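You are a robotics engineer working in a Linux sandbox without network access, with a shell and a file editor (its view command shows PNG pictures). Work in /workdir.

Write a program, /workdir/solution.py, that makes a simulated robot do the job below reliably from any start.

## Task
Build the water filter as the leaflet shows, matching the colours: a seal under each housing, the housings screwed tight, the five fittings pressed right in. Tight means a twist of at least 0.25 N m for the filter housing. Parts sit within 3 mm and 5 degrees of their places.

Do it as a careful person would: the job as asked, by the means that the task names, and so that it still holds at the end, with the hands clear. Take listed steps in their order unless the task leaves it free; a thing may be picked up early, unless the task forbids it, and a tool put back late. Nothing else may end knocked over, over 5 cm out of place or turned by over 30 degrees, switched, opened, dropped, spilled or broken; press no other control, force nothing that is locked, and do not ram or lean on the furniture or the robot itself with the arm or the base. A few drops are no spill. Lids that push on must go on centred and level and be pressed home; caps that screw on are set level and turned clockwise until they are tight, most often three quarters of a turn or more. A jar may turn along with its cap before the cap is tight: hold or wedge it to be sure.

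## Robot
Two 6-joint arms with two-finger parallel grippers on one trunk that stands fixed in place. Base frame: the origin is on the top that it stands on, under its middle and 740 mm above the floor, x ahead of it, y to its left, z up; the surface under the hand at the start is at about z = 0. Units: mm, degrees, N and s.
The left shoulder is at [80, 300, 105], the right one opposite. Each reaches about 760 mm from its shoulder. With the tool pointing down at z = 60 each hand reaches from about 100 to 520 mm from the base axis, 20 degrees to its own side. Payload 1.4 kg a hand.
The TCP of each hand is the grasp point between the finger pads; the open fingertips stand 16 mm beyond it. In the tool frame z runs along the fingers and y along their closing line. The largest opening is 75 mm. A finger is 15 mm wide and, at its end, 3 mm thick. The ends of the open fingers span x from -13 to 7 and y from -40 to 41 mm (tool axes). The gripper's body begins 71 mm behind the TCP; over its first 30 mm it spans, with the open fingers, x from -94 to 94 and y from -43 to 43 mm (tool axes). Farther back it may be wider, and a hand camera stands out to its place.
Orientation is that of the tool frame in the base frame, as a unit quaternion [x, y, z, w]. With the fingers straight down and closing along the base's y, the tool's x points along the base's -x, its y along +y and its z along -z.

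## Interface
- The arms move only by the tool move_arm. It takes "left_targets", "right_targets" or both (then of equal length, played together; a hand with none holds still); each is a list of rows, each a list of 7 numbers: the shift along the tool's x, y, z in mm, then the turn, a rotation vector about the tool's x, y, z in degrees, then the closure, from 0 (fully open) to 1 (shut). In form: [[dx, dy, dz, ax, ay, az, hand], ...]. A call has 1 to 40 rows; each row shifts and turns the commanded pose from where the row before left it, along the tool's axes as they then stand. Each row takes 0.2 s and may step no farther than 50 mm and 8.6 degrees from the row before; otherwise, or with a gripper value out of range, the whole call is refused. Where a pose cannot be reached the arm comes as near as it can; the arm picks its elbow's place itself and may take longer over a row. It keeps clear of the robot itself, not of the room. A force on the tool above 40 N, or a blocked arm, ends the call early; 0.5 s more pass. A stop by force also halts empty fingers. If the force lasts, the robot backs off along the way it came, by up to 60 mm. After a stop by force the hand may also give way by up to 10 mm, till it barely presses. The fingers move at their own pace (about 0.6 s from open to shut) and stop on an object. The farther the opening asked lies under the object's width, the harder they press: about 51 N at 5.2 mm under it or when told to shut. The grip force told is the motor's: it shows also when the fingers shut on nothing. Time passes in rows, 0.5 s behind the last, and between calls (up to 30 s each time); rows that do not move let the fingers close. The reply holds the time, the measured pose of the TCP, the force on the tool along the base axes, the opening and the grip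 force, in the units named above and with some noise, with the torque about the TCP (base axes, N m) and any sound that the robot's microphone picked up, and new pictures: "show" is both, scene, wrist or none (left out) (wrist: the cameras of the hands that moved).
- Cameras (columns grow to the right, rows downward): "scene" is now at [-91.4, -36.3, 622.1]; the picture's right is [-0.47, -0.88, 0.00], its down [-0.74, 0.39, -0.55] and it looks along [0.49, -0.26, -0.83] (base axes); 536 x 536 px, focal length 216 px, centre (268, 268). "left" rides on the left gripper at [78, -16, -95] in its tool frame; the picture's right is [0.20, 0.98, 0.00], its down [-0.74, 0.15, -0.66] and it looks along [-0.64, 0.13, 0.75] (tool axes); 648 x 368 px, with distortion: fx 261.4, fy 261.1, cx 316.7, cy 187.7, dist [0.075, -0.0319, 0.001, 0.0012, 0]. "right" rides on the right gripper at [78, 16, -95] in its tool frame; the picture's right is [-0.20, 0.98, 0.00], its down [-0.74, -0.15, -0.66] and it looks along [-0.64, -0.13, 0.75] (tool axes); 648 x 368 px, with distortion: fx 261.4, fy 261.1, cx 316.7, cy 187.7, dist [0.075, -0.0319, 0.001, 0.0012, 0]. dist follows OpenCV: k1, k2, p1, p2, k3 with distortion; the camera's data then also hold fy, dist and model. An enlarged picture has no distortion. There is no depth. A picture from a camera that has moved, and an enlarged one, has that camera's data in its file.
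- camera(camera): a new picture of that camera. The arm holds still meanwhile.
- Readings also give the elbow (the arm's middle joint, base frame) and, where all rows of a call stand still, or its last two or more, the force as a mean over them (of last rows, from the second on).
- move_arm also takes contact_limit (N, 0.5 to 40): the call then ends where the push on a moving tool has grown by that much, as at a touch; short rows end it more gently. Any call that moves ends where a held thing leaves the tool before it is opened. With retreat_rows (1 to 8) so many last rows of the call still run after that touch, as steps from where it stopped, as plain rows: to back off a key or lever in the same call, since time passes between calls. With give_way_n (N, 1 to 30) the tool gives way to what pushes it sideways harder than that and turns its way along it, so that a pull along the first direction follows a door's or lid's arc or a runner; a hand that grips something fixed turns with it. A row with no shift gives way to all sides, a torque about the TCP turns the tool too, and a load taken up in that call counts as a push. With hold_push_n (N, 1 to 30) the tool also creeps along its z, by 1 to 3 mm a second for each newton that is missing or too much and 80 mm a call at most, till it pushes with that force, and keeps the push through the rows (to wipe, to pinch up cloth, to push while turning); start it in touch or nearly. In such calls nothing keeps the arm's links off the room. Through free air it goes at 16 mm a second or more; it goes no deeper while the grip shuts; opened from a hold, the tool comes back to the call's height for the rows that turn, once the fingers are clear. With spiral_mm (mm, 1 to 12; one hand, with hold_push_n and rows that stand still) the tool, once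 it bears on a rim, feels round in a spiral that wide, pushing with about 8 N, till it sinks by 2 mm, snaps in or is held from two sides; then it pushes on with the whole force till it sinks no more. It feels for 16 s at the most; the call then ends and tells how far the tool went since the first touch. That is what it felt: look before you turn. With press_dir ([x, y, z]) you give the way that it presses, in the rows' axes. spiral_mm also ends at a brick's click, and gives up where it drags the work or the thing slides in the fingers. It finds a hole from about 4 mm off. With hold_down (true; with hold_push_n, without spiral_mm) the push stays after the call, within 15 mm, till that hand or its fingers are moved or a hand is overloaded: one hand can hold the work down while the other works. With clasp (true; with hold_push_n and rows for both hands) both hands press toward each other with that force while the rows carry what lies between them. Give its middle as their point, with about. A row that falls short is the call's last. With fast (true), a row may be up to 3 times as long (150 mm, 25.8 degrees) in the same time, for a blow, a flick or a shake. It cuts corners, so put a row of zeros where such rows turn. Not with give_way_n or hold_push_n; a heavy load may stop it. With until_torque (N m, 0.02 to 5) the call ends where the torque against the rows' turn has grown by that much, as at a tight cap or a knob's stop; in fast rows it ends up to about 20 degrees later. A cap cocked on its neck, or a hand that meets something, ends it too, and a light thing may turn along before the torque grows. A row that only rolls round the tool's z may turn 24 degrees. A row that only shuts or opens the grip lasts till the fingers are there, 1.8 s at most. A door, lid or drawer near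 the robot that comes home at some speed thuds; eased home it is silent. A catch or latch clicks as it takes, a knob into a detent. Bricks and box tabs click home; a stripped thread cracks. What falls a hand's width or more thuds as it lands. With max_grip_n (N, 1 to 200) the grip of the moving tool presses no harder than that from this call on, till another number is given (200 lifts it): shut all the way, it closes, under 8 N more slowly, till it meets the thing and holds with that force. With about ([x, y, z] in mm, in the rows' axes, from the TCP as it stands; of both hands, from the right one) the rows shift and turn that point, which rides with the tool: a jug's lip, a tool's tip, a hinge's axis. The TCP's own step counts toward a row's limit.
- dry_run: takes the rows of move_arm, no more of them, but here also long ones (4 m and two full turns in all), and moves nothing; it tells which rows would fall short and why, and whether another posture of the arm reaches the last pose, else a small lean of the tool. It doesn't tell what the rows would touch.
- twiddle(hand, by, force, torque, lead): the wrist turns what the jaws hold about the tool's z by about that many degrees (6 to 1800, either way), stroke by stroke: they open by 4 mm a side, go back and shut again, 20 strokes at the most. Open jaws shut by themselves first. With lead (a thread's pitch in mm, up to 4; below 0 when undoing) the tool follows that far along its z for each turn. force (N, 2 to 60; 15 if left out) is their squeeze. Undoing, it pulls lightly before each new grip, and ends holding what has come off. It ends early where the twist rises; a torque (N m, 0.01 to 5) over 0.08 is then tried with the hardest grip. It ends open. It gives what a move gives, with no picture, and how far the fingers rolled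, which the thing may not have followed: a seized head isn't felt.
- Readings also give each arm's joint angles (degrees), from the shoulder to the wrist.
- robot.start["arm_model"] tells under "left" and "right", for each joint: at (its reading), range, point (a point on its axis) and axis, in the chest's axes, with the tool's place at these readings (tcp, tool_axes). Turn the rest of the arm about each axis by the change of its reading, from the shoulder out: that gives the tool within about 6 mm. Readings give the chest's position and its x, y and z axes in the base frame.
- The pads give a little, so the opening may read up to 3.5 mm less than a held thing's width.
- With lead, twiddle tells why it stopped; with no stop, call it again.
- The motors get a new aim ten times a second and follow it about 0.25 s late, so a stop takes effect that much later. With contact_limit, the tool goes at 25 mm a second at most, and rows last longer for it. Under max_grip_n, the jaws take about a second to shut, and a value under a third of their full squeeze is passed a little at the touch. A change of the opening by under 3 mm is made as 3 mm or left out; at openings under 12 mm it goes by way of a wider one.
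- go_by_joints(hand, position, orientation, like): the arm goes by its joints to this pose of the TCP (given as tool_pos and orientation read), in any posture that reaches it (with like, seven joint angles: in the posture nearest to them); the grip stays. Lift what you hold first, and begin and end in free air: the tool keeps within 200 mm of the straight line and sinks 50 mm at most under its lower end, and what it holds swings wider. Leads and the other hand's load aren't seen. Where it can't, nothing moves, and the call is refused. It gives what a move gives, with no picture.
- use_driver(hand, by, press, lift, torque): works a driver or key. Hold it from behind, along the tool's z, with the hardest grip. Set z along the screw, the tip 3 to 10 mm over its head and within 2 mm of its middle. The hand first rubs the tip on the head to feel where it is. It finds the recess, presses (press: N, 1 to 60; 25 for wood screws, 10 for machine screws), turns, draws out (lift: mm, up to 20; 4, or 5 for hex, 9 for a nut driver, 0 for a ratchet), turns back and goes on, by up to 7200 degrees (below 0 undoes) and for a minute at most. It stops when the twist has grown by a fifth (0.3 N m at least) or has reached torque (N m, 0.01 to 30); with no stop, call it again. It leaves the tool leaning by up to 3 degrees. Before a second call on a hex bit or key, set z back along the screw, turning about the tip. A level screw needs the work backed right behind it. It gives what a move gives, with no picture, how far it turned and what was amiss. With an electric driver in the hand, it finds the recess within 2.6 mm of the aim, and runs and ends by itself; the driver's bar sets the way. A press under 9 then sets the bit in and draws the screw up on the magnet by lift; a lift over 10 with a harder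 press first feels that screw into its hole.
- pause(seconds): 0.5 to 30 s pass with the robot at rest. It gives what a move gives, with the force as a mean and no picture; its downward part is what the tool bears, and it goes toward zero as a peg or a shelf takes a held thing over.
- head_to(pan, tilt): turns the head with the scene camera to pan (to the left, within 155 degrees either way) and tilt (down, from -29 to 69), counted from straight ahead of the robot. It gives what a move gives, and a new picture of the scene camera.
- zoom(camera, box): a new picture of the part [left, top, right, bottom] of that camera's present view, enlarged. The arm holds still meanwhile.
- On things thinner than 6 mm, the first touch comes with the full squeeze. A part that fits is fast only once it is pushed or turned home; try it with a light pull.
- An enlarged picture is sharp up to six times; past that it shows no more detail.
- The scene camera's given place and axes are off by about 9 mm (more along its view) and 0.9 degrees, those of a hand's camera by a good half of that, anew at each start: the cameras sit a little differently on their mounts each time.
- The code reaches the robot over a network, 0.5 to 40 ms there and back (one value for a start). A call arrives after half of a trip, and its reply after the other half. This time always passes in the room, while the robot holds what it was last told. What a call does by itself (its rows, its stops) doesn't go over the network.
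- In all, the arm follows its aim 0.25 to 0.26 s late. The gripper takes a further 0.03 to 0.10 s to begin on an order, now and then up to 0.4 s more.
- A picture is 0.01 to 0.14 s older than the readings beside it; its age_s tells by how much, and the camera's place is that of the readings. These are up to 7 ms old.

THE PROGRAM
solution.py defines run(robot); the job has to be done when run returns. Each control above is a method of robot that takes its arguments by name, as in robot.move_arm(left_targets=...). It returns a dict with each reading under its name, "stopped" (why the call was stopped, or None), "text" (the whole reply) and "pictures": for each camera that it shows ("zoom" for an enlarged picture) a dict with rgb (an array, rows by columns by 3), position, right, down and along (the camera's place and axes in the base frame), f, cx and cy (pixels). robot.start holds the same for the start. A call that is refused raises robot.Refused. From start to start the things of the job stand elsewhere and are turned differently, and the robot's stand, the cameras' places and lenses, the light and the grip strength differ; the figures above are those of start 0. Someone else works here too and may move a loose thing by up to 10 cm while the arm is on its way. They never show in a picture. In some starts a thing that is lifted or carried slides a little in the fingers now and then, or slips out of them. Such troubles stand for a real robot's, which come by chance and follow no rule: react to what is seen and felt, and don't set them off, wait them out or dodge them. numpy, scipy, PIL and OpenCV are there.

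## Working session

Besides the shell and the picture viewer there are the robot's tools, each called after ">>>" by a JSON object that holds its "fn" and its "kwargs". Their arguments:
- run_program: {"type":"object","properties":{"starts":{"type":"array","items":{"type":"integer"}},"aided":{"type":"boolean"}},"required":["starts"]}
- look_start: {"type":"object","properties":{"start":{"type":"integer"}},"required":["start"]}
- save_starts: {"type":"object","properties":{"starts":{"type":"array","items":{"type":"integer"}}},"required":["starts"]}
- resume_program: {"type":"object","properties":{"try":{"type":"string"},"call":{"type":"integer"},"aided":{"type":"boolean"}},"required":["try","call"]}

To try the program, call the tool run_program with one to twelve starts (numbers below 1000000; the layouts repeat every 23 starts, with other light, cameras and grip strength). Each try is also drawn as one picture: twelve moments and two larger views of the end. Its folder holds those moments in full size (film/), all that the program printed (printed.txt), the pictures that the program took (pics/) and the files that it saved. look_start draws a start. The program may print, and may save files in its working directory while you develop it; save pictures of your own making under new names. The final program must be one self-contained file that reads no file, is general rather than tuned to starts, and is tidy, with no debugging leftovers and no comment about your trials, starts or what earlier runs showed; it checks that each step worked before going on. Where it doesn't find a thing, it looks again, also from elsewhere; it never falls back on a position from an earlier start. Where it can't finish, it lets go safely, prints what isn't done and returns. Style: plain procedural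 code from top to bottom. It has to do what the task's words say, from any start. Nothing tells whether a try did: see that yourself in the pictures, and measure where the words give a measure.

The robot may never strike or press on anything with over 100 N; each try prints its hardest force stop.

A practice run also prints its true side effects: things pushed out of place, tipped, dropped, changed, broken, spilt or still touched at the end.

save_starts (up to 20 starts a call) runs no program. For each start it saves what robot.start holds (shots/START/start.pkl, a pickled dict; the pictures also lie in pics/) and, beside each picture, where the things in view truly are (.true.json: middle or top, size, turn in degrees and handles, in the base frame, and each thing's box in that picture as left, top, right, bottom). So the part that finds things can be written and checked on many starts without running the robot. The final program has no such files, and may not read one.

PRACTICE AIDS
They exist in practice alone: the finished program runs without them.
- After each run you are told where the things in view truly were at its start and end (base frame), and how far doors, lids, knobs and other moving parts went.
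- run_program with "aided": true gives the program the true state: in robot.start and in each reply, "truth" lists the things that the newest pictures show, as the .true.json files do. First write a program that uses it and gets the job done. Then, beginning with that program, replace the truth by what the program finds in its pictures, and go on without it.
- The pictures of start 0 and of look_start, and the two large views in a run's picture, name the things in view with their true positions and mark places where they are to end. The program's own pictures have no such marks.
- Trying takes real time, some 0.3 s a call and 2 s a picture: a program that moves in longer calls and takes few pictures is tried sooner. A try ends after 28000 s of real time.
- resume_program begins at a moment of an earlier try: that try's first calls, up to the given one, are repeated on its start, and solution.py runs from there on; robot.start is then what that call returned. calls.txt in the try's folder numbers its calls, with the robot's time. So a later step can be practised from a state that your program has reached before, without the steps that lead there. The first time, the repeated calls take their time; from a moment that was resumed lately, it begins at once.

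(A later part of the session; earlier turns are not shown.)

```bash
cd /workdir && cat src/l_mounting.py src/z_run.py dev/debug.py dev/resume.py dev/M.py dev/fits.py /tmp/l.py
```

```text
# ---------------------------------------------------------------- mounting things on the base

MISSES = np.mgrid[-4:4.1:.25, -4:4.1:.25, :1].reshape(3, -1).T  # where an opening may be, from where it appears to be
TURNING = dict(GRASPS, housing=np.array([
    SimpleNamespace(tool=G, width=width, opening=opening, cost=cost, back=np.zeros(3)) for height in (97, 88, 76)
    for G, width, opening, cost in across(56, (height,), (0,), spare=14, leans=range(-60, 61, 15), cost=(97 - height) / 20)]))


def seat_for(kind, colour):
    """A thing's place on the base, with heights counted from there.

    It is brought in at rise, meets the rim unless it is centred to within play, is in once it is below inside,
    and is lowered to short with the given pushes.
    """
    if kind in SOCKETS:
        pose, heights, pushes = SOCKETS[kind][0] @ shift(0, 0, SOCKET_TOP - 15), (24, 15, 12, 1.5, 1.1), (10, 17, 23, 28, 32, 35)
    else:
        pose = NECKS[colour] @ shift(0, 0, DECK)
        heights, pushes = {'seal': ((28, 15, 12.5, 9, 1.6), (0,)), 'housing': ((104, 15, 13.2, 10, 1.6), (4,))}.get(kind, ((32, 23, 12, 0, 2.4), (2,)))
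    return SimpleNamespace(kind=kind, colour=colour, pose=pose, pushes=pushes, thing=None,
                           **dict(zip(('rise', 'rim', 'inside', 'short', 'play'), heights)))


def offset_from(hand, seat):
    """Looks at the held thing over its seat; gives the seat's place and the thing's offset from it."""
    arm, p = now.arms[hand], observe(hand)
    check_hold(hand, p)
    place = (p['base'] @ seat.pose)[:3, 3]
    print('  off', len(now.log), f"base {p['base score']:.2f}", place - (now.base @ seat.pose)[:3, 3], (arm.tool @ arm.in_hand)[:3, 3] - place, (arm.tool @ arm.in_hand)[:2, 2] / DEG, arm.force)  #dbg
    return place, (arm.tool @ arm.in_hand)[:3, 3] - place


def insert(hand, seat, spin):
    """Lowers the held thing into its seat and pushes it home, trying other spots as long as it meets the rim."""
    arm, fitting = now.arms[hand], seat.kind in SOCKETS
    odds, aim = np.exp(-(size(MISSES) / 2.2) ** 2), np.zeros(3)
    catches = np.exp(-(size(MISSES[:, None] - MISSES) / seat.play) ** 4)

    def tool_at(height):
        facing = arm.tool @ arm.in_hand if SHAPES[seat.kind]['round'] else now.base @ seat.pose @ spin
        return shift(*place + aim + height * UP) @ turn(2, np.arctan2(facing[1, 0], facing[0, 0])) @ inv(arm.in_hand)

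    place, off = offset_from(hand, seat)
    if seat.kind == 'housing':
        pinpoint(hand, tool_at(seat.rise), tool_at(seat.rise - 12), arm.in_hand[:3, 3], 2)
    for _ in range(12 if fitting else 4):
        drive(hand, line(hand, tool_at(seat.rim + 8)), 10, still=2)
        place, off = offset_from(hand, seat)
        pinpoint(hand, tool_at(seat.rim + 4), tool_at(seat.rim - 6), arm.in_hand[:3, 3], seat.play * .6)
        path = line(hand, tool_at(seat.short - 1))
        drive(hand, path, 5, press=0 if fitting else np.r_[np.zeros(len(path) - 1), seat.pushes[0]], still=2)
        home = False
        for push in seat.pushes:
            if fitting:
                home = 'snap' in drive(hand, line(hand, tool_at(0))[-1:], 5, press=push, still=2)['text']
                print('  push', len(now.log), push, home, arm.force)  #dbg
            if not home:
                place, off = offset_from(hand, seat)
            if home or off[2] > seat.inside:
                break
        if home or off[2] < (1.5 if fitting else seat.inside):
            break
        ray = place + off - (arm.tool @ arm.eye)[:3, 3]
        odds *= 1 - .8 * np.exp(-(size(MISSES - off * [1, 1, 0]) / seat.play) ** 4)
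        odds *= np.exp(-(size(MISSES + ray * [1, 1, 0] * np.clip(seat.rim - off[2], -2, 2) / ray[2]) / 4) ** 2)
        aim = MISSES[(catches @ odds).argmax()]
        print('  MISS', len(now.log), 'next', aim)  #dbg
    else:
        require(not fitting, f'the {seat.kind} does not go in')
    if seat.pushes[0]:
        drive(hand, line(hand, tool_at(2 if fitting else off[2] + 1))[-1:], 12)
    return home


def measure(hand, thing, seat):
    """A thing's pose from its seat, as the hand's camera shows it from here or else from nearby; None if it is not there."""
    arm, play = now.arms[hand], .3 if seat.kind in SOCKETS else 1
    facing = levelled(inv(now.base) @ thing.pose)[:3, :3]
    for view in range(3):
        if view:
            choice = viewpoints(hand, middle(thing), 130 + SHAPES[thing.kind]['reach'], 260, 55 * DEG, 25)
            if not len(choice) or not attempt(travel, hand, choice[abs(size((choice - arm.q) * SWEEP) - 160).argmin()]):
                continue
        p = observe(hand, thing)
        T = p['base'] @ seat.pose
        T[:3, :3] = T[:3, :3] @ facing
        score, S = max((settle(thing.kind, raised(T, height), p, [4, 2.5, 1.5, 1], (play, play, 4, 1.5, 1.5, 20))
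                        for height in (0, 6, 12)), key=lambda fit: fit[0])
        found = inv(p['base'] @ seat.pose) @ S
        now.notes.append(('fit', len(now.log), thing.kind, inv(p['pose']) @ S, score))  #dbg
        print('  measured', len(now.log), f"{score:.2f} base {p['base score']:.2f}", untwist(found) * [1, 1, 1, 57, 57, 57])  #dbg
        if score > .4:
            thing.pose = now.base @ seat.pose @ shift(0, 0, found[2, 3]) @ turn(2, untwist(levelled(found))[5])
            return found
    return None


def holder():
    return next((hand for hand, arm in now.arms.items() if arm.held), None)


def mount(seat):
    """Brings a thing to its seat, by way of the table where it has to be gripped anew, and checks how it sits."""
    for _ in range(5):
        plan = None if holder() else fetch(seat.kind, seat)
        hand = holder()
        arm = now.arms[hand]
        cost = rate_seats(hand, arm.held, seat, [present_grasp(hand)])[:, 0]
        if cost.min() < (60 if plan is None or plan.place is None else 2):
            break
        lay_down(hand, seat)
    require(arm.held, f'the {seat.kind} cannot be brought to its place')
    spin = SPINS[cost.argmin()]
    print('SEAT', len(now.log), seat.kind, f'{cost.min():.1f}', cost.argmin() * 15)  #dbg
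    checkpoint('held ' + seat.kind)  #dbg
    travel(hand, inverse(hand, raised(now.base @ seat.pose @ spin, seat.rise + 4) @ inv(arm.in_hand))[0])
    snapped = insert(hand, seat, spin)
    thing = let_go(hand)
    found = measure(hand, thing, seat)
    if not snapped and (found is None or found[2, 3] > (13.3 if seat.kind == 'housing' else 3)):
        if not resight(observe(hand, thing), thing):
            forget(thing, middle(thing))
        require(False, f'the {seat.kind} does not sit right')
    thing.seat, seat.thing = seat, thing


def plan_stroke(thing, angles):
    """The hand and grasp that can best turn a seated thing, and through which of the angles."""
    grasps, best = TURNING[thing.kind], (np.inf,)
    for hand in hands():
        cost = rate_holds(hand, thing, thing.pose @ turn(2, angles), grasps, 0)
        for first in range(36 if thing.kind == 'housing' else 1):
            total = (np.maximum.accumulate(cost[first:])[1:] / 2 + [grasp.cost for grasp in grasps] + thing.trouble[hand]
                     + 2.5 * angles[-1] / (angles[first + 1:, None] - angles[first]))
            last, g = np.unravel_index(total.argmin(), total.shape)
            best = min(best, (total.min(), hand, grasps[g], angles[first:first + last + 2]), key=lambda plan: plan[0])
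    require(len(best) > 1, f'the {thing.kind} cannot be turned')
    print('STROKE', len(now.log), f'{best[0]:.1f}', best[1], inv(best[2].tool)[:3, 2], inv(best[2].tool)[:3, 3], best[3][[0, -1]] / DEG)  #dbg
    return best[1:]


def close_in(hand, thing, grasp, angles):
    """Brings the open fingers round a seated thing; gives the postures that turn it through the angles."""
    tools = thing.pose @ turn(2, angles) @ grasp.tool
    path = np.array(way_out(hand, inverse(hand, tools[0])[0], hand_balls(hand, grasp.opening), obstacles(hand)))
    was = now.base @ thing.seat.pose
    travel(hand, path[-1], grasp.opening)
    drive(hand, path[-1:], 8)
    correction = shift(*(observe(hand)['base'] @ thing.seat.pose - was)[:3, 3])
    require(size(correction[:3, 3]) < 9, 'the base has moved')
    drive(hand, inverse(hand, correction @ forward(hand, path[::-1]))[0], 9, still=2)
    return inverse(hand, correction @ tools)[0]


def tighten(seat):
    """Screws a housing down, stroke by stroke, till the twist rises, and checks that it has come down."""
    thing = seat.thing
    hand, grasp, angles = plan_stroke(thing, -10 * DEG * np.arange(61))
    arm, stroke = now.arms[hand], close_in(hand, thing, grasp, angles)
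    turned, twist_felt = 0, 0
    while twist_felt < .36 and turned < 2000 * DEG:
        drive(hand, stroke[:size((stroke - arm.q) * SWEEP).argmin() + 1][::-1], 28, still=2)
        grip(hand, 0, 24)
        require(abs(arm.opening - grasp.width) < 6, 'the fingers missed the housing')
        reply = drive(hand, stroke, 16 if turned < 650 * DEG else 9, press=np.r_[np.full(len(stroke) - 1, 5), 0], until_torque=.3)
        turned += angles[0] - angles[size((stroke - arm.q) * SWEEP).argmin()]
        twist_felt = arm.torque[2]
        print('  stroke', len(now.log), f'{turned / DEG:.0f}', arm.tool[:3, 3], arm.force, arm.torque, reply['stopped'], reply['text'].split('heard')[1:])  #dbg
        grip(hand, grasp.opening)
    withdraw(hand)
    found = measure(hand, thing, seat)
    require(twist_felt >= .36 and (found is None or found[2, 3] < 8), 'the housing is not tight')


def align(seat):
    """Turns a fitting in its socket till it points as the leaflet shows."""
    thing = seat.thing
    for _ in range(7):
        angle = -untwist(inv(now.base @ seat.pose) @ thing.pose)[5]
        if abs(angle) < 2.2 * DEG:
            return
        hand, grasp, angles = plan_stroke(thing, np.linspace(0, angle, 2 + int(abs(angle) / (10 * DEG))))
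        stroke = close_in(hand, thing, grasp, angles)
        grip(hand, 0, 40)
        drive(hand, stroke, 8, press=1, still=2)
        thing.pose = thing.pose @ turn(2, angles[-1])
        grip(hand, grasp.opening)
        withdraw(hand)
        require(measure(hand, thing, seat) is not None, f'the {thing.kind} is not to be seen')
    require(False, f'the {thing.kind} does not point the right way')


# ---------------------------------------------------------------- the job

def recover():
    """Gets both hands clear after a setback and finds out whether they still hold anything."""
    for hand, arm in now.arms.items():
        if size(arm.q - PARK) > .15:
            if arm.held:
                attempt(check_hold, hand, observe(hand))
            elif arm.closure == 1:
                attempt(grip, hand, min(arm.opening + 12, 75))
            attempt(withdraw, hand)


def persist(step, seat, tries):
    for _ in range(tries):
        if attempt(step, seat):
            return
        recover()
    require(False, f'giving up on the {seat.kind}')


def plan_job():
    """The seats in the leaflet's order; of the necks, the one farthest from the arms comes first."""
    necks = sorted(NECKS, key=lambda colour: -min(size((now.base @ NECKS[colour])[:2, 3] - (60, y)) for y in (-300, 300)))
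    now.seats = ([seat_for(kind or colour, colour) for kind in ('seal', None, 'housing') for colour in necks]
                 + [seat_for(kind, SOCKETS[kind][1]) for kind in ('bung', 'gauge', 'elbow', 'spout', 'knob')])


def build():
    while now.seats:
        seat = now.seats[0]
        if not seat.thing:
            persist(mount, seat, 8)
            checkpoint('mounted ' + seat.kind)  #dbg
        if seat.kind == 'housing':
            persist(tighten, seat, 3)
        elif not SHAPES[seat.kind]['round']:
            persist(align, seat, 3)
        now.seats.pop(0)
        checkpoint('done ' + seat.kind)  #dbg


def prepare():
    survey()
    calibrate()
    search(8)
    plan_job()
    checkpoint('prepared')  #dbg


def run(robot):
    wake(robot)
    if attempt(prepare):
        attempt(build)
        for seat in now.seats:
            print(f'Not done: the {seat.kind} at the {seat.colour} seat')
    else:
        print('Not done: nothing has been built')
    if holder():
        attempt(lay_down, holder(), now.seats[0])
    for hand in SIDE:
        attempt(park, hand)


import pickle, time, traceback, zlib
cv2.setNumThreads(1)
np.set_printoptions(precision=1, suppress=True, linewidth=200)


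def state():
    d = {k: v for k, v in vars(now).items() if k not in ('robot', 'log', 'notes')}
    if 'scene' in d:
        d['scene'] = {k: v for k, v in d['scene'].items() if k not in ('image', 'screens', 'known')}
    return zlib.compress(pickle.dumps(d), 1)


def checkpoint(name=''):
    n = len(now.log)
    open(f'state_{n}.pkl', 'wb').write(state())
    print('==', n, name, 'cpu %.0f' % time.process_time(), 't %.0f' % max([l[2].get('time_s', 0) for l in now.log if l] + [0]), flush=True)


def dump():
    pickle.dump((now.log, now.notes), open('log.pkl', 'wb'))


def restore(robot, path):
    vars(now).update(pickle.loads(zlib.decompress(open(path, 'rb').read())))
    now.robot, now.notes = robot, []
    now.log = [None] * int(path.split('_')[-1][:-4])
    take_readings(robot.start)


def quietly(job):
    """Sends the debug prints to trace.txt and shows only the setbacks."""
    import sys
    out, sys.stdout = sys.stdout, open('trace.txt', 'w', buffering=1)
    try:
        job()
    except BaseException:
        print('CRASH', ' | '.join(l.strip() for l in traceback.format_exc().splitlines() if not set(l) <= set(' ~^'))[-600:])
    finally:
        sys.stdout = out
        dump()
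        lines = [l for l in open('trace.txt') if l.startswith(('Setback', 'Not done', 'CRASH'))]
        print(''.join(lines[:6] + [l for l in lines[6:] if not l.startswith('Setback')][:12]), 'calls', len(now.log), 'cpu %.0f' % time.process_time())


if 'run' in globals():
    real_run = run

    def run(robot):
        quietly(lambda: real_run(robot))
# usage: resume.py RUNFOLDER CALL [step] : builds a solution.py that goes on from a checkpoint
import sys,os,glob
d=glob.glob('/workdir/runs/'+sys.argv[1]+'*')[0] if not os.path.isdir('/workdir/runs/'+sys.argv[1]) else '/workdir/runs/'+sys.argv[1]
n=sys.argv[2];count=int(sys.argv[3]) if len(sys.argv)>3 else 99
open('/tmp/r.py','w').write(f'''
def go(robot):
    restore(robot,'{d}/state_{n}.pkl')
    del now.seats[{count}:]
    {sys.argv[4] if len(sys.argv)>4 else 'pass'}
    attempt(build)
    for seat in now.seats: print('Not done:',seat.kind)
    for hand in SIDE: attempt(park, hand)
def run(robot):
    quietly(lambda: go(robot))
''')
os.system('cd /workdir && python build.py /tmp/r.py')
print(os.path.basename(d),n)
import sys,zlib,traceback,glob,pickle,time,json;sys.path.insert(0,'/workdir')
for _f in sorted(glob.glob('/workdir/src/*.py')): exec(compile(open(_f).read(),_f,'exec'))
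from mont import mont
np.set_printoptions(precision=2,suppress=True,linewidth=200)
def runlog(d): return pickle.load(open(d+'/log.pkl','rb'))
def runpic(d,L,i,cam):
    p=dict(L[i][2]['pictures'][cam]);f=f'{d}/pics/{i:03d}_{cam}.png';p['rgb']=cv2.imread(f)[...,::-1].copy();return p
def old_survey(d):
    L=runlog(d);sc=runpic(d,L,2,'scene');n=[i for i,l in enumerate(L) if l[0]=='camera'][0]
    big=cv2.resize(sc['rgb'],None,fx=4,fy=4,interpolation=cv2.INTER_CUBIC)
    for i in range(3,n):
        u,v=L[i][1]['box'][:2];t=runpic(d,L,i,'zoom')['rgb'];o=big[4*v:4*v+536,4*u:4*u+536];o[:]=np.clip(t*(o.mean((0,1))/t.mean((0,1))),0,255)
    b=np.array([L[i][1]['box'] for i in range(3,n)])*4;u,v=b[:,:2].min(0);U,V=b[:,2:].max(0)
    return dict(sc,rgb=big[v:V,u:U].copy(),f=sc['f']*4,cx=sc['cx']*4-u,cy=sc['cy']*4-v),L[n][2]['truth']
SURV=sorted(glob.glob('/workdir/runs/00[89]_start*'))
KIND={'filter base':'base','seal ring':'seal','sediment cartridge':'yellow','carbon cartridge':'black','resin cartridge':'orange','filter housing':'housing','inlet elbow':'elbow','pressure gauge':'gauge','drain bung':'bung','tap knob':'knob','swan spout':'spout'}
def show(p,g=1.4): return np.clip(p['image'][...,::-1]*g,0,255).astype(np.uint8)
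def paint(im,p,m,Tc,col=(0,255,255),z=1,screens=()):
    c=outline(m,Tc,p,600)
    for u in (pixel(p,apply(Tc,c['points']))+.5)*z-.5: cv2.circle(im,tuple(np.round(u).astype(int).tolist()),1 if z>1 else 0,col,-1)
def crop(p,m,Tc,n=260,screens=(),pad=1.4):
    uv=pixel(p,apply(Tc,m['faces'].reshape(-1,3)));w=min(np.ptp(uv,axis=0).max()*pad,700);c=(uv.min(0)+uv.max(0))/2;z=n/w
    A=np.array([[z,0,n/2-z*c[0]],[0,z,n/2-z*c[1]]]);im=cv2.warpAffine(show(p),A,(n,n),flags=cv2.INTER_CUBIC)
    for u in pixel(p,apply(Tc,outline(m,Tc,p,150)['points'])): cv2.circle(im,tuple(np.round(A@np.r_[u,1]).astype(int).tolist()),1,(0,255,255),-1)
    return im
PAL=np.array([(150,120,90),(255,255,255),(0,0,0),(0,0,220),(0,130,255),(0,230,230),(90,150,190),(0,170,0),(255,50,0),(255,200,120)],np.uint8)
def load(path):
    vars(now).update(pickle.loads(zlib.decompress(open(path,'rb').read())));now.log=[];now.notes=[]
def looks_of(run):
    d=glob.glob(f'/workdir/runs/{run}*')[0];log,notes=pickle.load(open(d+'/log.pkl','rb'))
    looks=[n for n in notes if n[0]=='look'];files=sorted(glob.glob(d+'/pics/*_right.png')+glob.glob(d+'/pics/*_left.png'),key=lambda f:int(f.split('/')[-1].split('_')[0]))[-len(looks):]
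    for n,fn in zip(looks,files):
        p=picture(dict(n[8],rgb=cv2.imread(fn)[...,::-1].copy()));p['screens'].append(screen(p,apply(inv(n[4]),hand_faces(n[5]))));p['pose']=n[3];p['n']=n[2];p['note']=n
        yield p
def sheet(ims,k):
    ims=list(ims);ims+=[ims[0]*0]*(-len(ims)%k);cv2.imwrite('/tmp/a.png',np.vstack([np.hstack(ims[i:i+k]) for i in range(0,len(ims),k)]))
def checkpoint(name=''): pass
# usage: fits.py RUN [from to] : the hand pictures with the fitted outlines
exec(open('/workdir/dev/M.py').read())
d=glob.glob(f'/workdir/runs/{sys.argv[1]}*')[0];log,notes=pickle.load(open(d+'/log.pkl','rb'))
sel=[int(a) for a in sys.argv[2:]];ims=[]
def rawpic(d,h,i):
    j=json.load(open(f'{d}/pics/{i:03d}_{h}.json'));return j
looks=[n for n in notes if n[0]=='look'];files=sorted(glob.glob(d+'/pics/*_right.png')+glob.glob(d+'/pics/*_left.png'),key=lambda f:int(f.split('/')[-1].split('_')[0]))[-len(looks):]
for n,fn in zip(looks,files):
    if (len(sel)==2 and not sel[0]<=n[2]<=sel[1]) or (len(sel) not in (0,2) and n[2] not in sel): continue
    h,i=n[1:3];p=picture(dict(n[8],rgb=cv2.imread(fn)[...,::-1].copy()))
    p['screens'].append(screen(p,apply(inv(n[4]),hand_faces(n[5]))))
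    im=show(p,1.25);txt=str(i)
    for f in notes:
        if f[0]=='fit' and f[1]==i: paint(im,p,SHAPES[f[2]],f[3],(0,255,0) if f[2]=='base' else (0,255,255));txt+=f' {f[2]} {f[4]:.2f}'
    cv2.putText(im,txt,(5,20),0,.6,(0,0,255),2);ims.append(im)
ims=ims[:12];k=2 if len(ims)<5 else 3;ims+=[ims[0]*0]*(-len(ims)%k)
im=np.vstack([np.hstack(ims[i:i+k]) for i in range(0,len(ims),k)])
cv2.imwrite('/tmp/a.png',cv2.resize(im,None,fx=1.4,fy=1.4) if k==2 else im)
exec(open('/workdir/dev/M.py').read())
np.set_printoptions(precision=1)
log,notes=pickle.load(open(glob.glob(f'/workdir/runs/{sys.argv[1]}*')[0]+'/log.pkl','rb'))
for i in range(int(sys.argv[2])-1,int(sys.argv[3])):
    n,a,r=log[i];h='right' if 'right_targets' in a else 'left' if 'left_targets' in a else None
    if h: print(i+1,len(a[h+'_targets']),'turn',np.array(a[h+'_targets'])[:,3:6].sum(0),'pos',np.array(r[h+'_tool_pos']),'q',inverse(h,pose_of(r,h))[0]/DEG,'op',r[h+'_opening'],r[h+'_grip_force'],np.array(r[h+'_ft_force']),r[h+'_wrist_torque'],(r['stopped'] or '')[11:50],r['text'].split('heard')[1:])
    else: print(i+1,n)
```

View /workdir/start0/pics/000_scene.png

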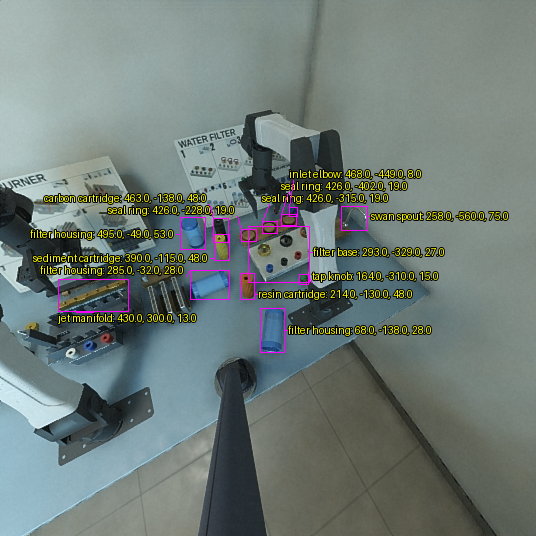

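```bash
cd /workdir && ls runs | tail -20; ls runs/028_start7 | head -30; cat runs/028_start7/trace.txt | cut -c1-200 | sed -n 1,140p
```

```text
012_start1
013_start1
014_start1
015_start1
016_start1
017_start1
018_start1
019_start1
020_start1
021_start1
022_start1
023_start1
024_start1
025_start1
026_start1
027_start1
027_start14
027_start22
027_start7
028_start7
calls.txt
film
film.png
log.pkl
pics
printed.txt
solution.py
state_109.pkl
state_129.pkl
state_156.pkl
state_182.pkl
state_194.pkl
state_203.pkl
state_214.pkl
state_223.pkl
state_235.pkl
state_246.pkl
state_259.pkl
state_272.pkl
state_288.pkl
state_475.pkl
state_519.pkl
state_71.pkl
state_82.pkl
state_92.pkl
trace.txt
PLAN 62 seal -0.0 right [ 466.4 -163.8   18.1]   [-0.  0. -1.] [  0. -26.  18.] [  0   0 -28]
  seen 65 seal 0.67 [ 466.4 -164.3   14.7] [-0.  -0.5 -3.4] [0. 0. 1.]
  at 67 [-1.1 -0.1 -1.3] [ 0.9 -0.1  1.4]
  grip 69 4.5 4.7 [-1.7 -0.9  1. ] [1.7 0.4 6.2]
  held 71 0.69 [ 0.1 -0.8  1. ] 1.8
SEAT 71 seal 0.0 30
== 71 held seal cpu 2 t 159
  held 73 0.67 [ 0.2 -0.2  3.1] 2.8
  off 73 base 0.65 [ 0.3  0.7 -1.1] [ 0.9 -0.8 32.7] [2.1 1.9] [ 0.8 -0.8  1.2]
  held 75 0.66 [-0.2 -0.1  0.3] 0.3
  off 75 base 0.70 [ 0.4  0.6 -1. ] [ 1.   0.1 20.2] [0.7 0.5] [ 2.4  1.8 -0.1]
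  held 79 0.69 [-0.7  0.6  1. ] 3.4
  off 79 base 0.65 [ 0.4  0.5 -1.1] [-0.5 -1.  10.3] [2.8 2.5] [ 0.  -0.7  1.4]
  measured 82 0.53 base 0.67 [ 1.4 -0.2 -0.3  0.1 -0.4 31.4]
== 82 mounted seal cpu 2 t 177
== 82 done seal cpu 2 t 177
PLAN 82 seal -0.0 right [465.9 -76.8  18.1]   [-0.  0. -1.] [ 0. 26. 18.] [  0   0 -28]
  seen 84 seal 0.65 [464.5 -77.1  14.9] [-1.4 -0.3 -3.3] [ 0. -0.  1.]
  at 88 [-0.2  0.1 -0.6] [ 0.1 -0.1  1.1]
  grip 90 5.2 4.7 [-0.2  1.8  1.9] [-0.5 -0.4  4.4]
  held 92 0.66 [ 2.1 -0.6  3. ] 2.4
SEAT 92 seal 0.0 15
== 92 held seal cpu 2 t 195
  held 94 0.71 [-0.9  0.4 -0.3] 0.8
  off 94 base 0.53 [ 0.3  0.3 -0.4] [-0.2 -1.5 32.8] [0.7 0.3] [-1.8 -0.3  0.8]
  held 96 0.70 [-0.2  0.1 -0.1] 0.2
  off 96 base 0.49 [ 0.5  0.5 -0.4] [-0.1 -0.4 21.2] [0.5 0.5] [1.4 0.6 0.3]
  held 100 0.71 [-2.  -0.8  0.8] 3.5
  off 100 base 0.47 [ 0.2  0.5 -0.7] [ 0.7  0.6 13.3] [-3.4 -1.3] [ 1.5 -1.4  6.4]
  MISS 100 next [-0.2 -0.8  0. ]
  held 102 0.69 [ 1.7  0.2 -0.8] 1.4
  off 102 base 0.52 [-1.  -0.  -0.4] [-0.3 -2.6 22.2] [0.9 1.8] [-2.9 -0.8 -1.3]
  held 106 0.72 [ 2.2 -0.1  0.7] 1.1
  off 106 base 0.44 [ 0.5  0.3 -0.4] [-0.8 -0.5 12.4] [-0.5 -1.3] [0.7 0.4 7.1]
  measured 109 0.65 base 0.50 [ 0.6  0.8 -2.4  0.2 -0.4 13.8]
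== 109 mounted seal cpu 4 t 222
== 109 done seal cpu 4 t 222
PLAN 109 seal 0.5 right [465.4  10.2  18.1]   [ 0.2  0.  -1. ] [-0.6 26.  19.1] [  0   0 -28]
  seen 111 seal 0.62 [461.3  10.1  15. ] [-4.1 -0.1 -3. ] [ 0. -0.  1.]
  at 114 [-1.  -0.5  1.7] [2.4 0.1 2.3]
STOP 116 stopped in row 1 (right hand): the held thing left the tool; the commanded pose is now the measured one  [ 0.   0.4 -0.3] [ 0.2  1.7  1.8 -0.5 -2.2  0.1]
Setback: the right arm was stopped: stopped in row 1 (right hand): the held thing left the tool; the commanded pose is now the measured one
   at 116 ['mount', 'fetch', 'pick', 'grip', 'send']
PLAN 118 seal 2.7 right [461.3  10.1  15. ]   [ 0.2  0.  -1. ] [ -0.6 -26.   19.1] [  0   0 -28]
  seen 121 seal 0.65 [461.5   6.7  13.4] [ 0.2 -3.4 -1.6] [0. 0. 1.]
  at 123 [1.2 0.4 0.1] [0.5 0.2 1.4]
  grip 125 5.2 4.7 [-0.1 -2.2  1.4] [-0.6  0.2  5.1]
STOP 126 stopped in row 5 (right hand): the held thing left the tool; the commanded pose is now the measured one  [ 0.4 -0.7 -0.5] [ 0.3  0.1 -3.1  3.4  0.7 -0.2]
Setback: the right arm was stopped: stopped in row 5 (right hand): the held thing left the tool; the commanded pose is now the measured one
   at 126 ['mount', 'fetch', 'pick', 'drive', 'send']
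  held 127 0.59 [-7.1 -3.7 11.4] 0.3
SEAT 129 seal 0.0 0
== 129 held seal cpu 5 t 262
  held 131 0.04 [-2.7 -0.2 -1.1] 2.0
Setback: the seal has slipped out
   at 131 ['mount', 'insert', 'offset_from', 'check_hold']
  found seal 0.79 [461.2  10.   18. ] [0. 0. 1.]
PLAN 145 seal 0.4 right [461.2  10.   18. ]   [ 0.2  0.  -1. ] [-0.6 26.  19.1] [  0   0 -28]
  seen 148 seal 0.69 [461.1   9.7  15.1] [-0.2 -0.2 -2.9] [0. 0. 1.]
  at 152 [-2.8 -0.1  1.5] [1.4 0.2 0.9]
  grip 154 4.0 4.7 [-1.9 -0.3  0.6] [2.5 0.4 3.9]
  held 156 0.31 [ 5.9  2.4 -1.2] 10.0
SEAT 156 seal 0.0 0
== 156 held seal cpu 6 t 299
  held 158 0.04 [-2.9  0.8 -2.6] 6.2
Setback: the seal has slipped out
   at 158 ['mount', 'insert', 'offset_from', 'check_hold']
  found seal 0.74 [462.2   6.8  18.2] [0. 0. 1.]
PLAN 173 seal 0.3 right [462.2   6.8  18.2]   [ 0.2  0.  -1. ] [-0.6 26.  19.1] [  0   0 -28]
  seen 176 seal 0.68 [462.2   6.9  15.2] [-0.   0.1 -2.9] [ 0.1 -0.   1. ]
  at 178 [-0.5  0.9 -3.5] [ 1.  -0.4  0.7]
  grip 180 4.2 4.7 [-2.6  0.5  2.6] [-0.2  0.   3.3]
  held 182 0.70 [-5.4 -0.6 -0.1] 4.3
SEAT 182 seal 0.0 0
== 182 held seal cpu 8 t 330
  held 184 0.68 [-0.2 -0.7  3.2] 5.5
  off 184 base 0.49 [0.2 0.6 0.2] [-0.4 -0.9 29.9] [-3.6  4.4] [0.6 1.3 1.8]
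  held 186 0.71 [-0.3  0.3 -0.3] 0.8
  off 186 base 0.56 [-0.7  0.4  0.2] [-0.9 -0.2 22.5] [1.3 0.1] [-2.3  0.7 -0.6]
  held 191 0.76 [-0.7  0.4 -1.3] 1.3
  off 191 base 0.55 [ 0.3  0.4 -0.2] [-1.3 -0.4 11.9] [ 0.5 -1.5] [ 0.7 -0.1  3.3]
  measured 194 0.74 base 0.59 [ 0.3  0.1 -3.2 -0.  -0.6  3.4]
== 194 mounted seal cpu 8 t 351
== 194 done seal cpu 8 t 351
PLAN 194 yellow 0.2 right [148.9 -31.8  47.4]   [-0.2  0.  -1. ] [ 8.7  0.  49.2] [  0   0 -78]
  seen 198 yellow 0.68 [149.  -31.3  48.3] [0.2 0.5 0.9] [ 0. -0.  1.]
  at 200 [-0.1 -0.3 -0.1] [-0.8  0.8  1.6]
  grip 201 34.2 36 [ 1.2 -0.7  2.8] [0.1 1.  1.1]
  held 203 0.67 [ 0.9 -0.1 -1.2] 0.8
SEAT 203 yellow 0.2 135
== 203 held yellow cpu 9 t 370
  held 205 0.63 [-0.   0.1  0. ] 0.1
  off 205 base 0.39 [-0.3  0.  -1. ] [ 0.3  0.2 37.9] [-0.  -0.2] [0.1 0.1 0.6]
  held 207 0.71 [ 0.2 -0.  -0.2] 0.1
  off 207 base 0.41 [-0.2 -0.2 -1.2] [-0.6  0.3 31.3] [-0.1 -0.1] [1.9 0.6 1.4]
  held 210 0.52 [-0.7 -0.2  0.2] 0.4
  off 210 base 0.43 [-0.1 -0.3 -1.9] [0.  0.7 0.8] [-0.2 -0. ] [2.4 0.8 5.9]
  measured 214 0.65 base 0.35 [ -0.4  -0.   -0.7  -0.    0.3 138.8]
== 214 mounted yellow cpu 10 t 388
== 214 done yellow cpu 10 t 388
PLAN 214 black 0.0 right [86.1 -4.7 47. ]   [ 0.5  0.  -0.9] [-25.    0.   43.3] [  0   0 -73]
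  seen 218 black 0.81 [86.8 -4.2 48.2] [0.7 0.4 1.2] [ 0. -0.  1.]
  at 220 [ 0.4  0.  -0.7] [1.  0.2 1.5]
  grip 221 34.5 36 [-0.8 -0.4  0.6] [1.2 0.8 1.9]
  held 223 0.76 [ 0.4 -0.2 -0.9] 0.3
SEAT 223 black 0.0 0
== 223 held black cpu 11 t 408
  held 225 0.81 [-0.2 -0.3  0. ] 0.5
  off 225 base 0.56 [ 0.3  0.2 -0.3] [-1.2 -1.6 34. ] [0.8 0.5] [ 0.7 -0.6 -0.1]
  held 227 0.79 [ 0.3 -0.1  0.1] 0.4
  off 227 base 0.57 [ 0.5 -0.2  0. ] [-1.4  0.6 28.8] [ 0.7 -0.2] [ 1.9 -0.6 -0.4]
  held 231 0.83 [-0.2 -0.5 -0.1] 0.8
  off 231 base 0.49 [-0.1 -0.7 -0.7] [-2.1 -0.5 -0.2] [1.  0.5] [-0.3 -0.5  3.6]
  measured 235 0.82 base 0.55 [-0.7 -0.2  0.2 -0.4  0.6 14. ]
== 235 mounted black cpu 12 t 430
== 235 done black cpu 12 t 430
PLAN 235 orange 0.3 right [326.8  87.8  47.3]   [ 0.5  0.  -0.9] [-41.   0.  71.] [  0   0 -48]
  seen 240 orange 0.89 [328.7  89.   44.5] [ 1.9  1.2 -2.7] [-0. -0.  1.]
  at 243 [ 0.2  0.  -1.5] [-0.1  0.6  0.9]
  grip 244 34.2 36 [-1.3  0.3  1.2] [-0.5  0.5  2.3]
  held 246 0.73 [-0.3 -0.4  0.1] 0.7
SEAT 246 orange 0.0 345
== 246 held orange cpu 13 t 456
  held 249 0.77 [ 0.4  0.1 -0.5] 0.1
  off 249 base 0.58 [ 0.5  0.5 -0. ] [-1.6 -2.  35.3] [0.5 0.5] [ 2.3 -0.5  1.5]
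  held 251 0.79 [-0.  0. -0.] 0.1
  off 251 base 0.61 [ 0.6  0.5 -0.2] [-1.5 -2.1 30.2] [0.3 0.6] [ 1.8 -0.2  0.7]
  held 255 0.74 [ 0.2 -0.1  0.5] 1.7
  off 255 base 0.58 [0.4 0.2 0. ] [-0.8  2.9 -0.7] [ 0.2 -1.8] [ 0.2 -0.4  3.8]
  measured 259 0.86 base 0.55 [ -0.    0.4  -0.2   1.4   0.3 -15.2]
== 259 mounted orange cpu 14 t 483
== 259 done orange cpu 14 t 483
PLAN 259 housing 2.5 right [421.2 133.2  28.3]   [ 0.9  0.  -0.5] [-77.9   0.   45. ] [  0   0 -58]
  seen 264 housing 0.36 [422.4 129.9  26.8] [ 1.2 -3.3 -1.5] [ 0. -1. -0.]
Setback: the housing is no longer where it was
   at 264 ['mount', 'fetch', 'reach']
PLAN 264 housing 2.0 left [151.6 157.7  27.7]   [ 0.9  0.  -0.3] [-47.    0.   17.1] [  0   0 -58]
  seen 267 housing 0.71 [145.5 156.8  28.8] [-6.1 -0.9  1.1] [ 1.   0.3 -0. ]
  at 269 [ 0.3 -1.5 -0.8] [ 1.2 -1.9 -0.4]
  grip 270 54.5 56 [-1.3 -0.7 -0.7] [ 3.1 -1.1  1.8]
```

```bash
cd /workdir && cat runs/028_start7/trace.txt | cut -c1-220 | sed -n 140,260p; python dev/fits.py 028_start7 259 290
```

```text
  grip 270 54.5 56 [-1.3 -0.7 -0.7] [ 3.1 -1.1  1.8]
  held 272 0.62 [ 0.7 -0.2 -0.4] 0.4
SEAT 272 housing 0.5 150
== 272 held housing cpu 15 t 519
  held 274 0.55 [-0.   0.2  0.2] 0.2
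  off 274 base 0.43 [-0.3 -0.1 -0.2] [  1.1   3.  102.9] [-0. -1.] [-2.2  0.   0.2]
  held 278 0.47 [ 0.  -0.1  0.1] 0.1
  off 278 base 0.38 [-1.5  0.5 -0.2] [ 1.2 -1.1 24.2] [-0.  -0.2] [0.4 1.  1.3]
  held 282 0.46 [ 0.  -0.  -0.1] 0.4
  off 282 base 0.42 [-2.5  0.4 -2.4] [-0.9 -0.2 10.1] [0.1 0.1] [-2.4  0.2  6.2]
  measured 286 0.28 base 0.30 [  2.1   0.9  11.8  -2.7  -2.3 149.6]
  measured 288 0.61 base 0.61 [  0.8   0.1  10.    0.1  -0.2 155.2]
== 288 mounted housing cpu 16 t 555
STROKE 288 8.2 right [-0.  0. -1.] [ 0.  0. 76.] [-270. -500.]
STOP 297 stopped in row 7 (right hand): the torque grew by the amount asked; the commanded pose is now the measured one  [0.1 0.7 0.7] [-12.9  -4.7   5.8  -1.9   0.9 202.3]
  stroke 297 20 [318.3 -34.9 113.9] [0.1 0.7 0.7] [ 0.2 -0.2 -0. ] stopped in row 7 (right hand): the torque grew by the amount asked; the commanded pose is now the measured one []
STOP 301 stopped in row 8 (right hand): the torque grew by the amount asked; the commanded pose is now the measured one  [0.3 0.5 1.6] [-12.8  -5.6   6.8  -2.3  -0.7 198.5]
  stroke 301 40 [317.1 -33.8 112.3] [0.3 0.5 1.6] [ 0.3 -0.2 -0.1] stopped in row 8 (right hand): the torque grew by the amount asked; the commanded pose is now the measured one []
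  stroke 306 270 [317.9 -35.  111.2] [3.2 1.6 1.1] [ 0.2 -0.   0.1] None []
STOP 311 stopped in row 7 (right hand): the torque grew by the amount asked; the commanded pose is now the measured one  [ 0.3 -0.5  0. ] [-13.   -5.3   6.   -1.8  -0.5 199.5]
  stroke 311 290 [316.4 -33.7 111.4] [ 0.3 -0.5  0. ] [ 0.3 -0.2 -0. ] stopped in row 7 (right hand): the torque grew by the amount asked; the commanded pose is now the measured one []
STOP 315 stopped in row 7 (right hand): the torque grew by the amount asked; the commanded pose is now the measured one  [-0.3  1.5  1.2] [-12.8  -5.    6.   -1.9  -0.2 200.4]
  stroke 315 310 [318.3 -35.1 113.4] [-0.3  1.5  1.2] [ 0.3 -0.3  0. ] stopped in row 7 (right hand): the torque grew by the amount asked; the commanded pose is now the measured one []
STOP 319 stopped in row 7 (right hand): the torque grew by the amount asked; the commanded pose is now the measured one  [0.2 1.2 0.1] [-12.8  -4.8   5.7  -2.   -0.1 202.6]
  stroke 319 330 [318.2 -34.9 113.1] [0.2 1.2 0.1] [ 0.2 -0.3 -0. ] stopped in row 7 (right hand): the torque grew by the amount asked; the commanded pose is now the measured one []
STOP 323 stopped in row 6 (right hand): the torque grew by the amount asked; the commanded pose is now the measured one  [0.5 1.2 1.7] [-13.   -4.2   4.7  -1.8  -0.2 206.9]
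  stroke 323 340 [317.1 -34.  112.5] [0.5 1.2 1.7] [ 0.3 -0.2 -0.1] stopped in row 6 (right hand): the torque grew by the amount asked; the commanded pose is now the measured one []
  stroke 328 570 [317.5 -34.6 111.4] [ 1.7  0.  -1.5] [ 0.1 -0.1  0.1] None []
  stroke 334 800 [318.  -36.  109.5] [ 1.8  0.2 -1.1] [0.1 0.1 0.1] None []
STOP 339 stopped in row 7 (right hand): the torque grew by the amount asked; the commanded pose is now the measured one  [1.3 3.3 2.6] [-12.8  -3.5   3.7  -1.3  -0.8 209.8]
  stroke 339 810 [316.7 -34.1 111.6] [1.3 3.3 2.6] [ 0.1 -0.1 -0.1] stopped in row 7 (right hand): the torque grew by the amount asked; the commanded pose is now the measured one []
  stroke 345 1040 [318.  -35.  110.6] [2.7 1.2 0.4] [ 0.2 -0.1  0.1] None []
STOP 350 stopped in row 7 (right hand): the torque grew by the amount asked; the commanded pose is now the measured one  [0.6 0.7 0.3] [-13.   -3.2   3.5  -1.2  -0.6 209.8]
  stroke 350 1050 [315.4 -33.5 112.5] [0.6 0.7 0.3] [ 0.3 -0.3  0. ] stopped in row 7 (right hand): the torque grew by the amount asked; the commanded pose is now the measured one []
STOP 355 stopped in row 5 (right hand): the torque grew by the amount asked; the commanded pose is now the measured one  [-1.1 -2.1  0.5] [ -6.2 -16.5  22.9  -4.8  -0.5 115.7]
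  stroke 355 1160 [325.8 -26.7 109.7] [-1.1 -2.1  0.5] [ 0.1 -0.1 -0.2] stopped in row 5 (right hand): the torque grew by the amount asked; the commanded pose is now the measured one []
STOP 359 stopped in row 5 (right hand): the torque grew by the amount asked; the commanded pose is now the measured one  [0.9 1.4 1.3] [-12.5  -2.3   2.4  -1.3   1.  218.3]
  stroke 359 1160 [317.9 -34.2 114.1] [0.9 1.4 1.3] [ 0.2 -0.1  0. ] stopped in row 5 (right hand): the torque grew by the amount asked; the commanded pose is now the measured one []
STOP 363 stopped in row 32 (right hand): the held thing left the tool; the commanded pose is now the measured one  [-3.9 -2.9 -3.2] [-10.2 -14.9  20.5   1.   -3.8 141. ]
  stroke 363 1240 [326.1   0.7 108.3] [-3.9 -2.9 -3.2] [ 0.  -0.  -0.1] stopped in row 32 (right hand): the held thing left the tool; the commanded pose is now the measured one []
STOP 367 stopped in row 38 (right hand): the held thing left the tool; the commanded pose is now the measured one  [-1.5 -1.3 -1.2] [ -8.  -15.3  22.1   2.4  -1.8 127.3]
  stroke 367 1330 [338.    0.8 112.2] [-1.5 -1.3 -1.2] [ 0.1 -0.  -0. ] stopped in row 38 (right hand): the held thing left the tool; the commanded pose is now the measured one []
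STOP 371 stopped in row 34 (right hand): the held thing left the tool; the commanded pose is now the measured one  [-1.6 -1.2 -0.8] [ -9.8 -15.1  21.2   1.5  -3.8 140. ]
  stroke 371 1410 [328.6   4.6 109.5] [-1.6 -1.2 -0.8] [ 0.1 -0.  -0.1] stopped in row 34 (right hand): the held thing left the tool; the commanded pose is now the measured one []
STOP 375 stopped in row 40 (right hand): the held thing left the tool; the commanded pose is now the measured one  [2.3 3.2 2.1] [ -7.4 -15.8  22.9   2.4  -0.9 122.3]
  stroke 375 1510 [342.    0.4 112.3] [2.3 3.2 2.1] [ 0.1 -0.   0. ] stopped in row 40 (right hand): the held thing left the tool; the commanded pose is now the measured one []
STOP 379 stopped in row 37 (right hand): the held thing left the tool; the commanded pose is now the measured one  [4.2 4.2 2.1] [ -8.5 -15.2  22.4   1.8  -2.7 130.3]
  stroke 379 1600 [334.6   3.  113.8] [4.2 4.2 2.1] [ 0.1 -0.  -0. ] stopped in row 37 (right hand): the held thing left the tool; the commanded pose is now the measured one []
STOP 384 stopped in row 20 (right hand): the torque grew by the amount asked; the commanded pose is now the measured one  [ 0.2 -0.6  0.9] [ -2.5 -12.8  16.1  -9.5  -2.9  68.5]
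  stroke 384 1760 [290.4 -35.1 113.6] [ 0.2 -0.6  0.9] [0.2 0.2 0. ] stopped in row 20 (right hand): the torque grew by the amount asked; the commanded pose is now the measured one []
STOP 389 stopped in row 1 (right hand): the held thing left the tool; the commanded pose is now the measured one  [-2.3  0.2 -0.3] [ -6.8 -16.6  23.6  -0.4  -0.3 118.9]
  stroke 389 1860 [338.1  -9.  109.9] [-2.3  0.2 -0.3] [-0.1  0.  -0.1] stopped in row 1 (right hand): the held thing left the tool; the commanded pose is now the measured one []
STOP 393 stopped in row 38 (right hand): the held thing left the tool; the commanded pose is now the measured one  [2.6 3.1 2.4] [ -8.4 -15.8  22.6   2.1  -2.  128.3]
  stroke 393 1950 [336.8   3.2 110.5] [2.6 3.1 2.4] [ 0.1 -0.   0. ] stopped in row 38 (right hand): the held thing left the tool; the commanded pose is now the measured one []
STOP 397 stopped in row 38 (right hand): the held thing left the tool; the commanded pose is now the measured one  [0.2 1.2 0.6] [ -8.5 -15.9  23.    1.4  -2.5 127.5]
  stroke 397 2040 [335.5   2.2 111.8] [0.2 1.2 0.6] [ 0.1  0.  -0. ] stopped in row 38 (right hand): the held thing left the tool; the commanded pose is now the measured one []
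  measured 401 0.56 base 0.00 [  0.1  -0.4   2.3  -0.4   0.2 153.4]
Setback: the housing is not tight
   at 401 ['tighten']
STROKE 402 7.5 right [-0.  0. -1.] [ 0.  0. 88.] [-260. -500.]
STOP 409 stopped in row 22 (right hand): the held thing left the tool; the commanded pose is now the measured one  [-2.8 -4.3 -0.9] [ -9.2 -16.1  22.7   0.1  -2.4 137.4]
  stroke 409 90 [328.1  -0.9 115. ] [-2.8 -4.3 -0.9] [ 0.1  0.  -0. ] stopped in row 22 (right hand): the held thing left the tool; the commanded pose is now the measured one []
STOP 413 stopped in row 6 (right hand): the torque grew by the amount asked; the commanded pose is now the measured one  [1.2 1.3 2. ] [-12.8  -2.7   3.3  -2.2   0.7 220.8]
  stroke 413 100 [314.4 -33.9 120.2] [1.2 1.3 2. ] [ 0.1 -0.1 -0. ] stopped in row 6 (right hand): the torque grew by the amount asked; the commanded pose is now the measured one []
STOP 417 stopped in row 22 (right hand): the held thing left the tool; the commanded pose is now the measured one  [-2.5 -2.6 -1.7] [ -9.8 -15.6  21.6   0.5  -3.7 140.4]
  stroke 417 190 [324.7   0.3 113.9] [-2.5 -2.6 -1.7] [ 0.1 -0.  -0.1] stopped in row 22 (right hand): the held thing left the tool; the commanded pose is now the measured one []
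STOP 421 stopped in row 12 (right hand): the torque grew by the amount asked; the commanded pose is now the measured one  [0.9 1.5 1.9] [-13.   -8.4  10.8  -4.   -0.4 190.2]
  stroke 421 230 [311.7 -30.1 117.7] [0.9 1.5 1.9] [ 0.1 -0.1 -0.2] stopped in row 12 (right hand): the torque grew by the amount asked; the commanded pose is now the measured one []
STOP 425 stopped in row 23 (right hand): the held thing left the tool; the commanded pose is now the measured one  [2.5 3.7 1.4] [ -9.  -16.4  23.1   0.6  -3.4 135. ]
  stroke 425 330 [329.4   1.9 114.6] [2.5 3.7 1.4] [0.1 0.  0. ] stopped in row 23 (right hand): the held thing left the tool; the commanded pose is now the measured one []
STOP 429 stopped in row 5 (right hand): the torque grew by the amount asked; the commanded pose is now the measured one  [-0.4 -1.1 -1.2] [-12.4  -2.2   2.4  -1.6   0.9 223.4]
  stroke 429 340 [316.4 -35.3 119.5] [-0.4 -1.1 -1.2] [ 0.6 -0.4  0.1] stopped in row 5 (right hand): the torque grew by the amount asked; the commanded pose is now the measured one []
STOP 433 stopped in row 7 (right hand): the torque grew by the amount asked; the commanded pose is now the measured one  [0.9 1.8 0.5] [-13.2  -4.    4.6  -2.7  -1.1 213.2]
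  stroke 433 360 [310.2 -32.6 117.4] [0.9 1.8 0.5] [-0.2 -0.  -0.1] stopped in row 7 (right hand): the torque grew by the amount asked; the commanded pose is now the measured one []
STOP 437 stopped in row 29 (right hand): the held thing left the tool; the commanded pose is now the measured one  [-1.8 -3.  -2.3] [ -5.4 -17.6  24.4  -0.9  -0.4 111.9]
  stroke 437 480 [339.  -12.3 112.5] [-1.8 -3.  -2.3] [-0.1 -0.  -0. ] stopped in row 29 (right hand): the held thing left the tool; the commanded pose is now the measured one []
STOP 441 stopped in row 6 (right hand): the torque grew by the amount asked; the commanded pose is now the measured one  [2.1 3.8 3.3] [-12.7  -2.6   3.4  -2.6  -0.6 221.6]
  stroke 441 490 [313.3 -33.9 120.7] [2.1 3.8 3.3] [-0.3  0.2 -0.1] stopped in row 6 (right hand): the torque grew by the amount asked; the commanded pose is now the measured one []
STOP 445 stopped in row 23 (right hand): the held thing left the tool; the commanded pose is now the measured one  [2.  4.4 2.3] [ -9.3 -15.5  21.6   1.   -3.2 136.7]
  stroke 445 580 [327.2  -0.7 113.9] [2.  4.4 2.3] [ 0.1  0.  -0. ] stopped in row 23 (right hand): the held thing left the tool; the commanded pose is now the measured one []
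STOP 449 stopped in row 6 (right hand): the torque grew by the amount asked; the commanded pose is now the measured one  [1.4 3.2 2.5] [-12.9  -2.6   3.1  -2.2   1.1 221.1]
  stroke 449 590 [314.6 -34.5 120.3] [1.4 3.2 2.5] [ 0.1 -0.   0. ] stopped in row 6 (right hand): the torque grew by the amount asked; the commanded pose is now the measured one []
STOP 453 stopped in row 8 (right hand): the torque grew by the amount asked; the commanded pose is now the measured one  [0.1 2.9 1.3] [-12.7  -4.3   4.7  -2.1  -0.  211.3]
  stroke 453 610 [316.2 -35.7 116.7] [0.1 2.9 1.3] [-0.4  0.2 -0.3] stopped in row 8 (right hand): the torque grew by the amount asked; the commanded pose is now the measured one []
STOP 457 stopped in row 7 (right hand): the torque grew by the amount asked; the commanded pose is now the measured one  [2.6 2.2 2.8] [-12.7  -2.7   2.8  -1.9  -0.4 221.2]
  stroke 457 620 [314.1 -34.2 117.9] [2.6 2.2 2.8] [-0.3  0.2 -0.1] stopped in row 7 (right hand): the torque grew by the amount asked; the commanded pose is now the measured one []
STOP 461 stopped in row 11 (right hand): the torque grew by the amount asked; the commanded pose is now the measured one  [1.7 2.9 1.9] [-12.5  -6.9   8.2  -3.5   3.  198.7]
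  stroke 461 650 [321.2 -40.7 118.3] [1.7 2.9 1.9] [-0.2  0.1 -0. ] stopped in row 11 (right hand): the torque grew by the amount asked; the commanded pose is now the measured one []
STOP 465 stopped in row 22 (right hand): the held thing left the tool; the commanded pose is now the measured one  [-4.4 -5.  -3.1] [ -9.6 -15.8  21.8   0.7  -4.  139. ]
  stroke 465 740 [325.    1.5 112.8] [-4.4 -5.  -3.1] [ 0.1 -0.   0. ] stopped in row 22 (right hand): the held thing left the tool; the commanded pose is now the measured one []
  stroke 471 980 [309.3 -17.4 116. ] [ 3.4  7.5 -2.7] [-0.2  0.3  0.8] None []
  measured 475 0.56 base 0.41 [  0.5  -0.1   3.3  -0.7   0.8 152.7]
== 475 done housing cpu 19 t 1148
PLAN 475 housing 9.3 left [288.2 187.4  28.2] relay  [ 1.  0. -0.] [-36.   0.   0.] [  0   0 -53]
  seen 479 housing 0.39 [285.2 189.5  28.8] [-3.   2.1  0.6] [-1.   0.1 -0. ]
  at 481 [12.7 -7.8  6.5] [ 0.8 -1.9  6.2]
  grip 482 54.2 56 [12.2 -7.3  8.1] [-0.9 -1.5  4.8]
  held 484 0.41 [2.  0.2 1.8] 3.0
  LAY 484 7.1 [299.3  80.2  28.4] [-0.9  0.4  0. ]
  held 486 0.69 [-0.  -0.6  0.1] 0.1
  seen 490 housing 0.69 [229.9  84.9  28.2] [-20.4 -15.5  -0.2] [-0.9  0.4  0. ]
PLAN 490 housing 3.2 left [229.9  84.9  28.2]   [ 0.9  0.  -0.5] [-77.9   0.   45. ] [  0   0 -58]
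  seen 494 housing 0.61 [422.8 137.2  27.1] [192.9  52.3  -1.1] [ 0. -1. -0.]
PLAN 494 housing 6.5 right [422.8 137.2  27.1] relay  [ 0.9  0.  -0.3] [-84.6   0.   30.8] [  0   0 -58]
  seen 498 housing 0.34 [427.2 132.9  27.3] [ 4.4 -4.4  0.2] [ 0.  -1.  -0.1]
Setback: the housing is no longer where it was
   at 498 ['mount', 'fetch', 'reach']
  found housing 0.88 [234.2  84.   28.2] [-0.9  0.4 -0. ]
  found housing 0.73 [427.3 135.9  28.2] [ 0. -1. -0.]
PLAN 512 housing 3.5 left [234.2  84.   28.2]   [ 0.9  0.  -0.5] [-77.9   0.   45. ] [  0   0 -58]
  seen 514 housing 0.48 [231.8  82.8  30.3] [-2.5 -1.1  2.1] [-0.9  0.4 -0. ]
  at 516 [15.9 -7.1 -4.6] [-7.7  5.8 14.5]
  grip 517 55.2 56 [14.9 -5.6 -3.1] [-5.3  4.3 10.5]
  held 519 0.42 [-2.7  0.5  5.1] 0.5
SEAT 519 housing 1.3 270
== 519 held housing cpu 30 t 1228
  held 522 0.47 [-4.3 -0.4 -1.3] 11.0
  off 522 base 0.24 [0. 0. 0.] [11.  -3.6 93.9] [-8.7  0. ] [ 0.2 -5.3  1.1]
  held 525 0.28 [-3.7 -0.2  1.2] 0.6
  off 525 base 0.22 [0. 0. 0.] [22.3 -7.  88.2] [-8.8  5.3] [-2.3 -1.9 13.2]
  held 528 0.35 [-4.1  2.5  3.1] 2.1
```

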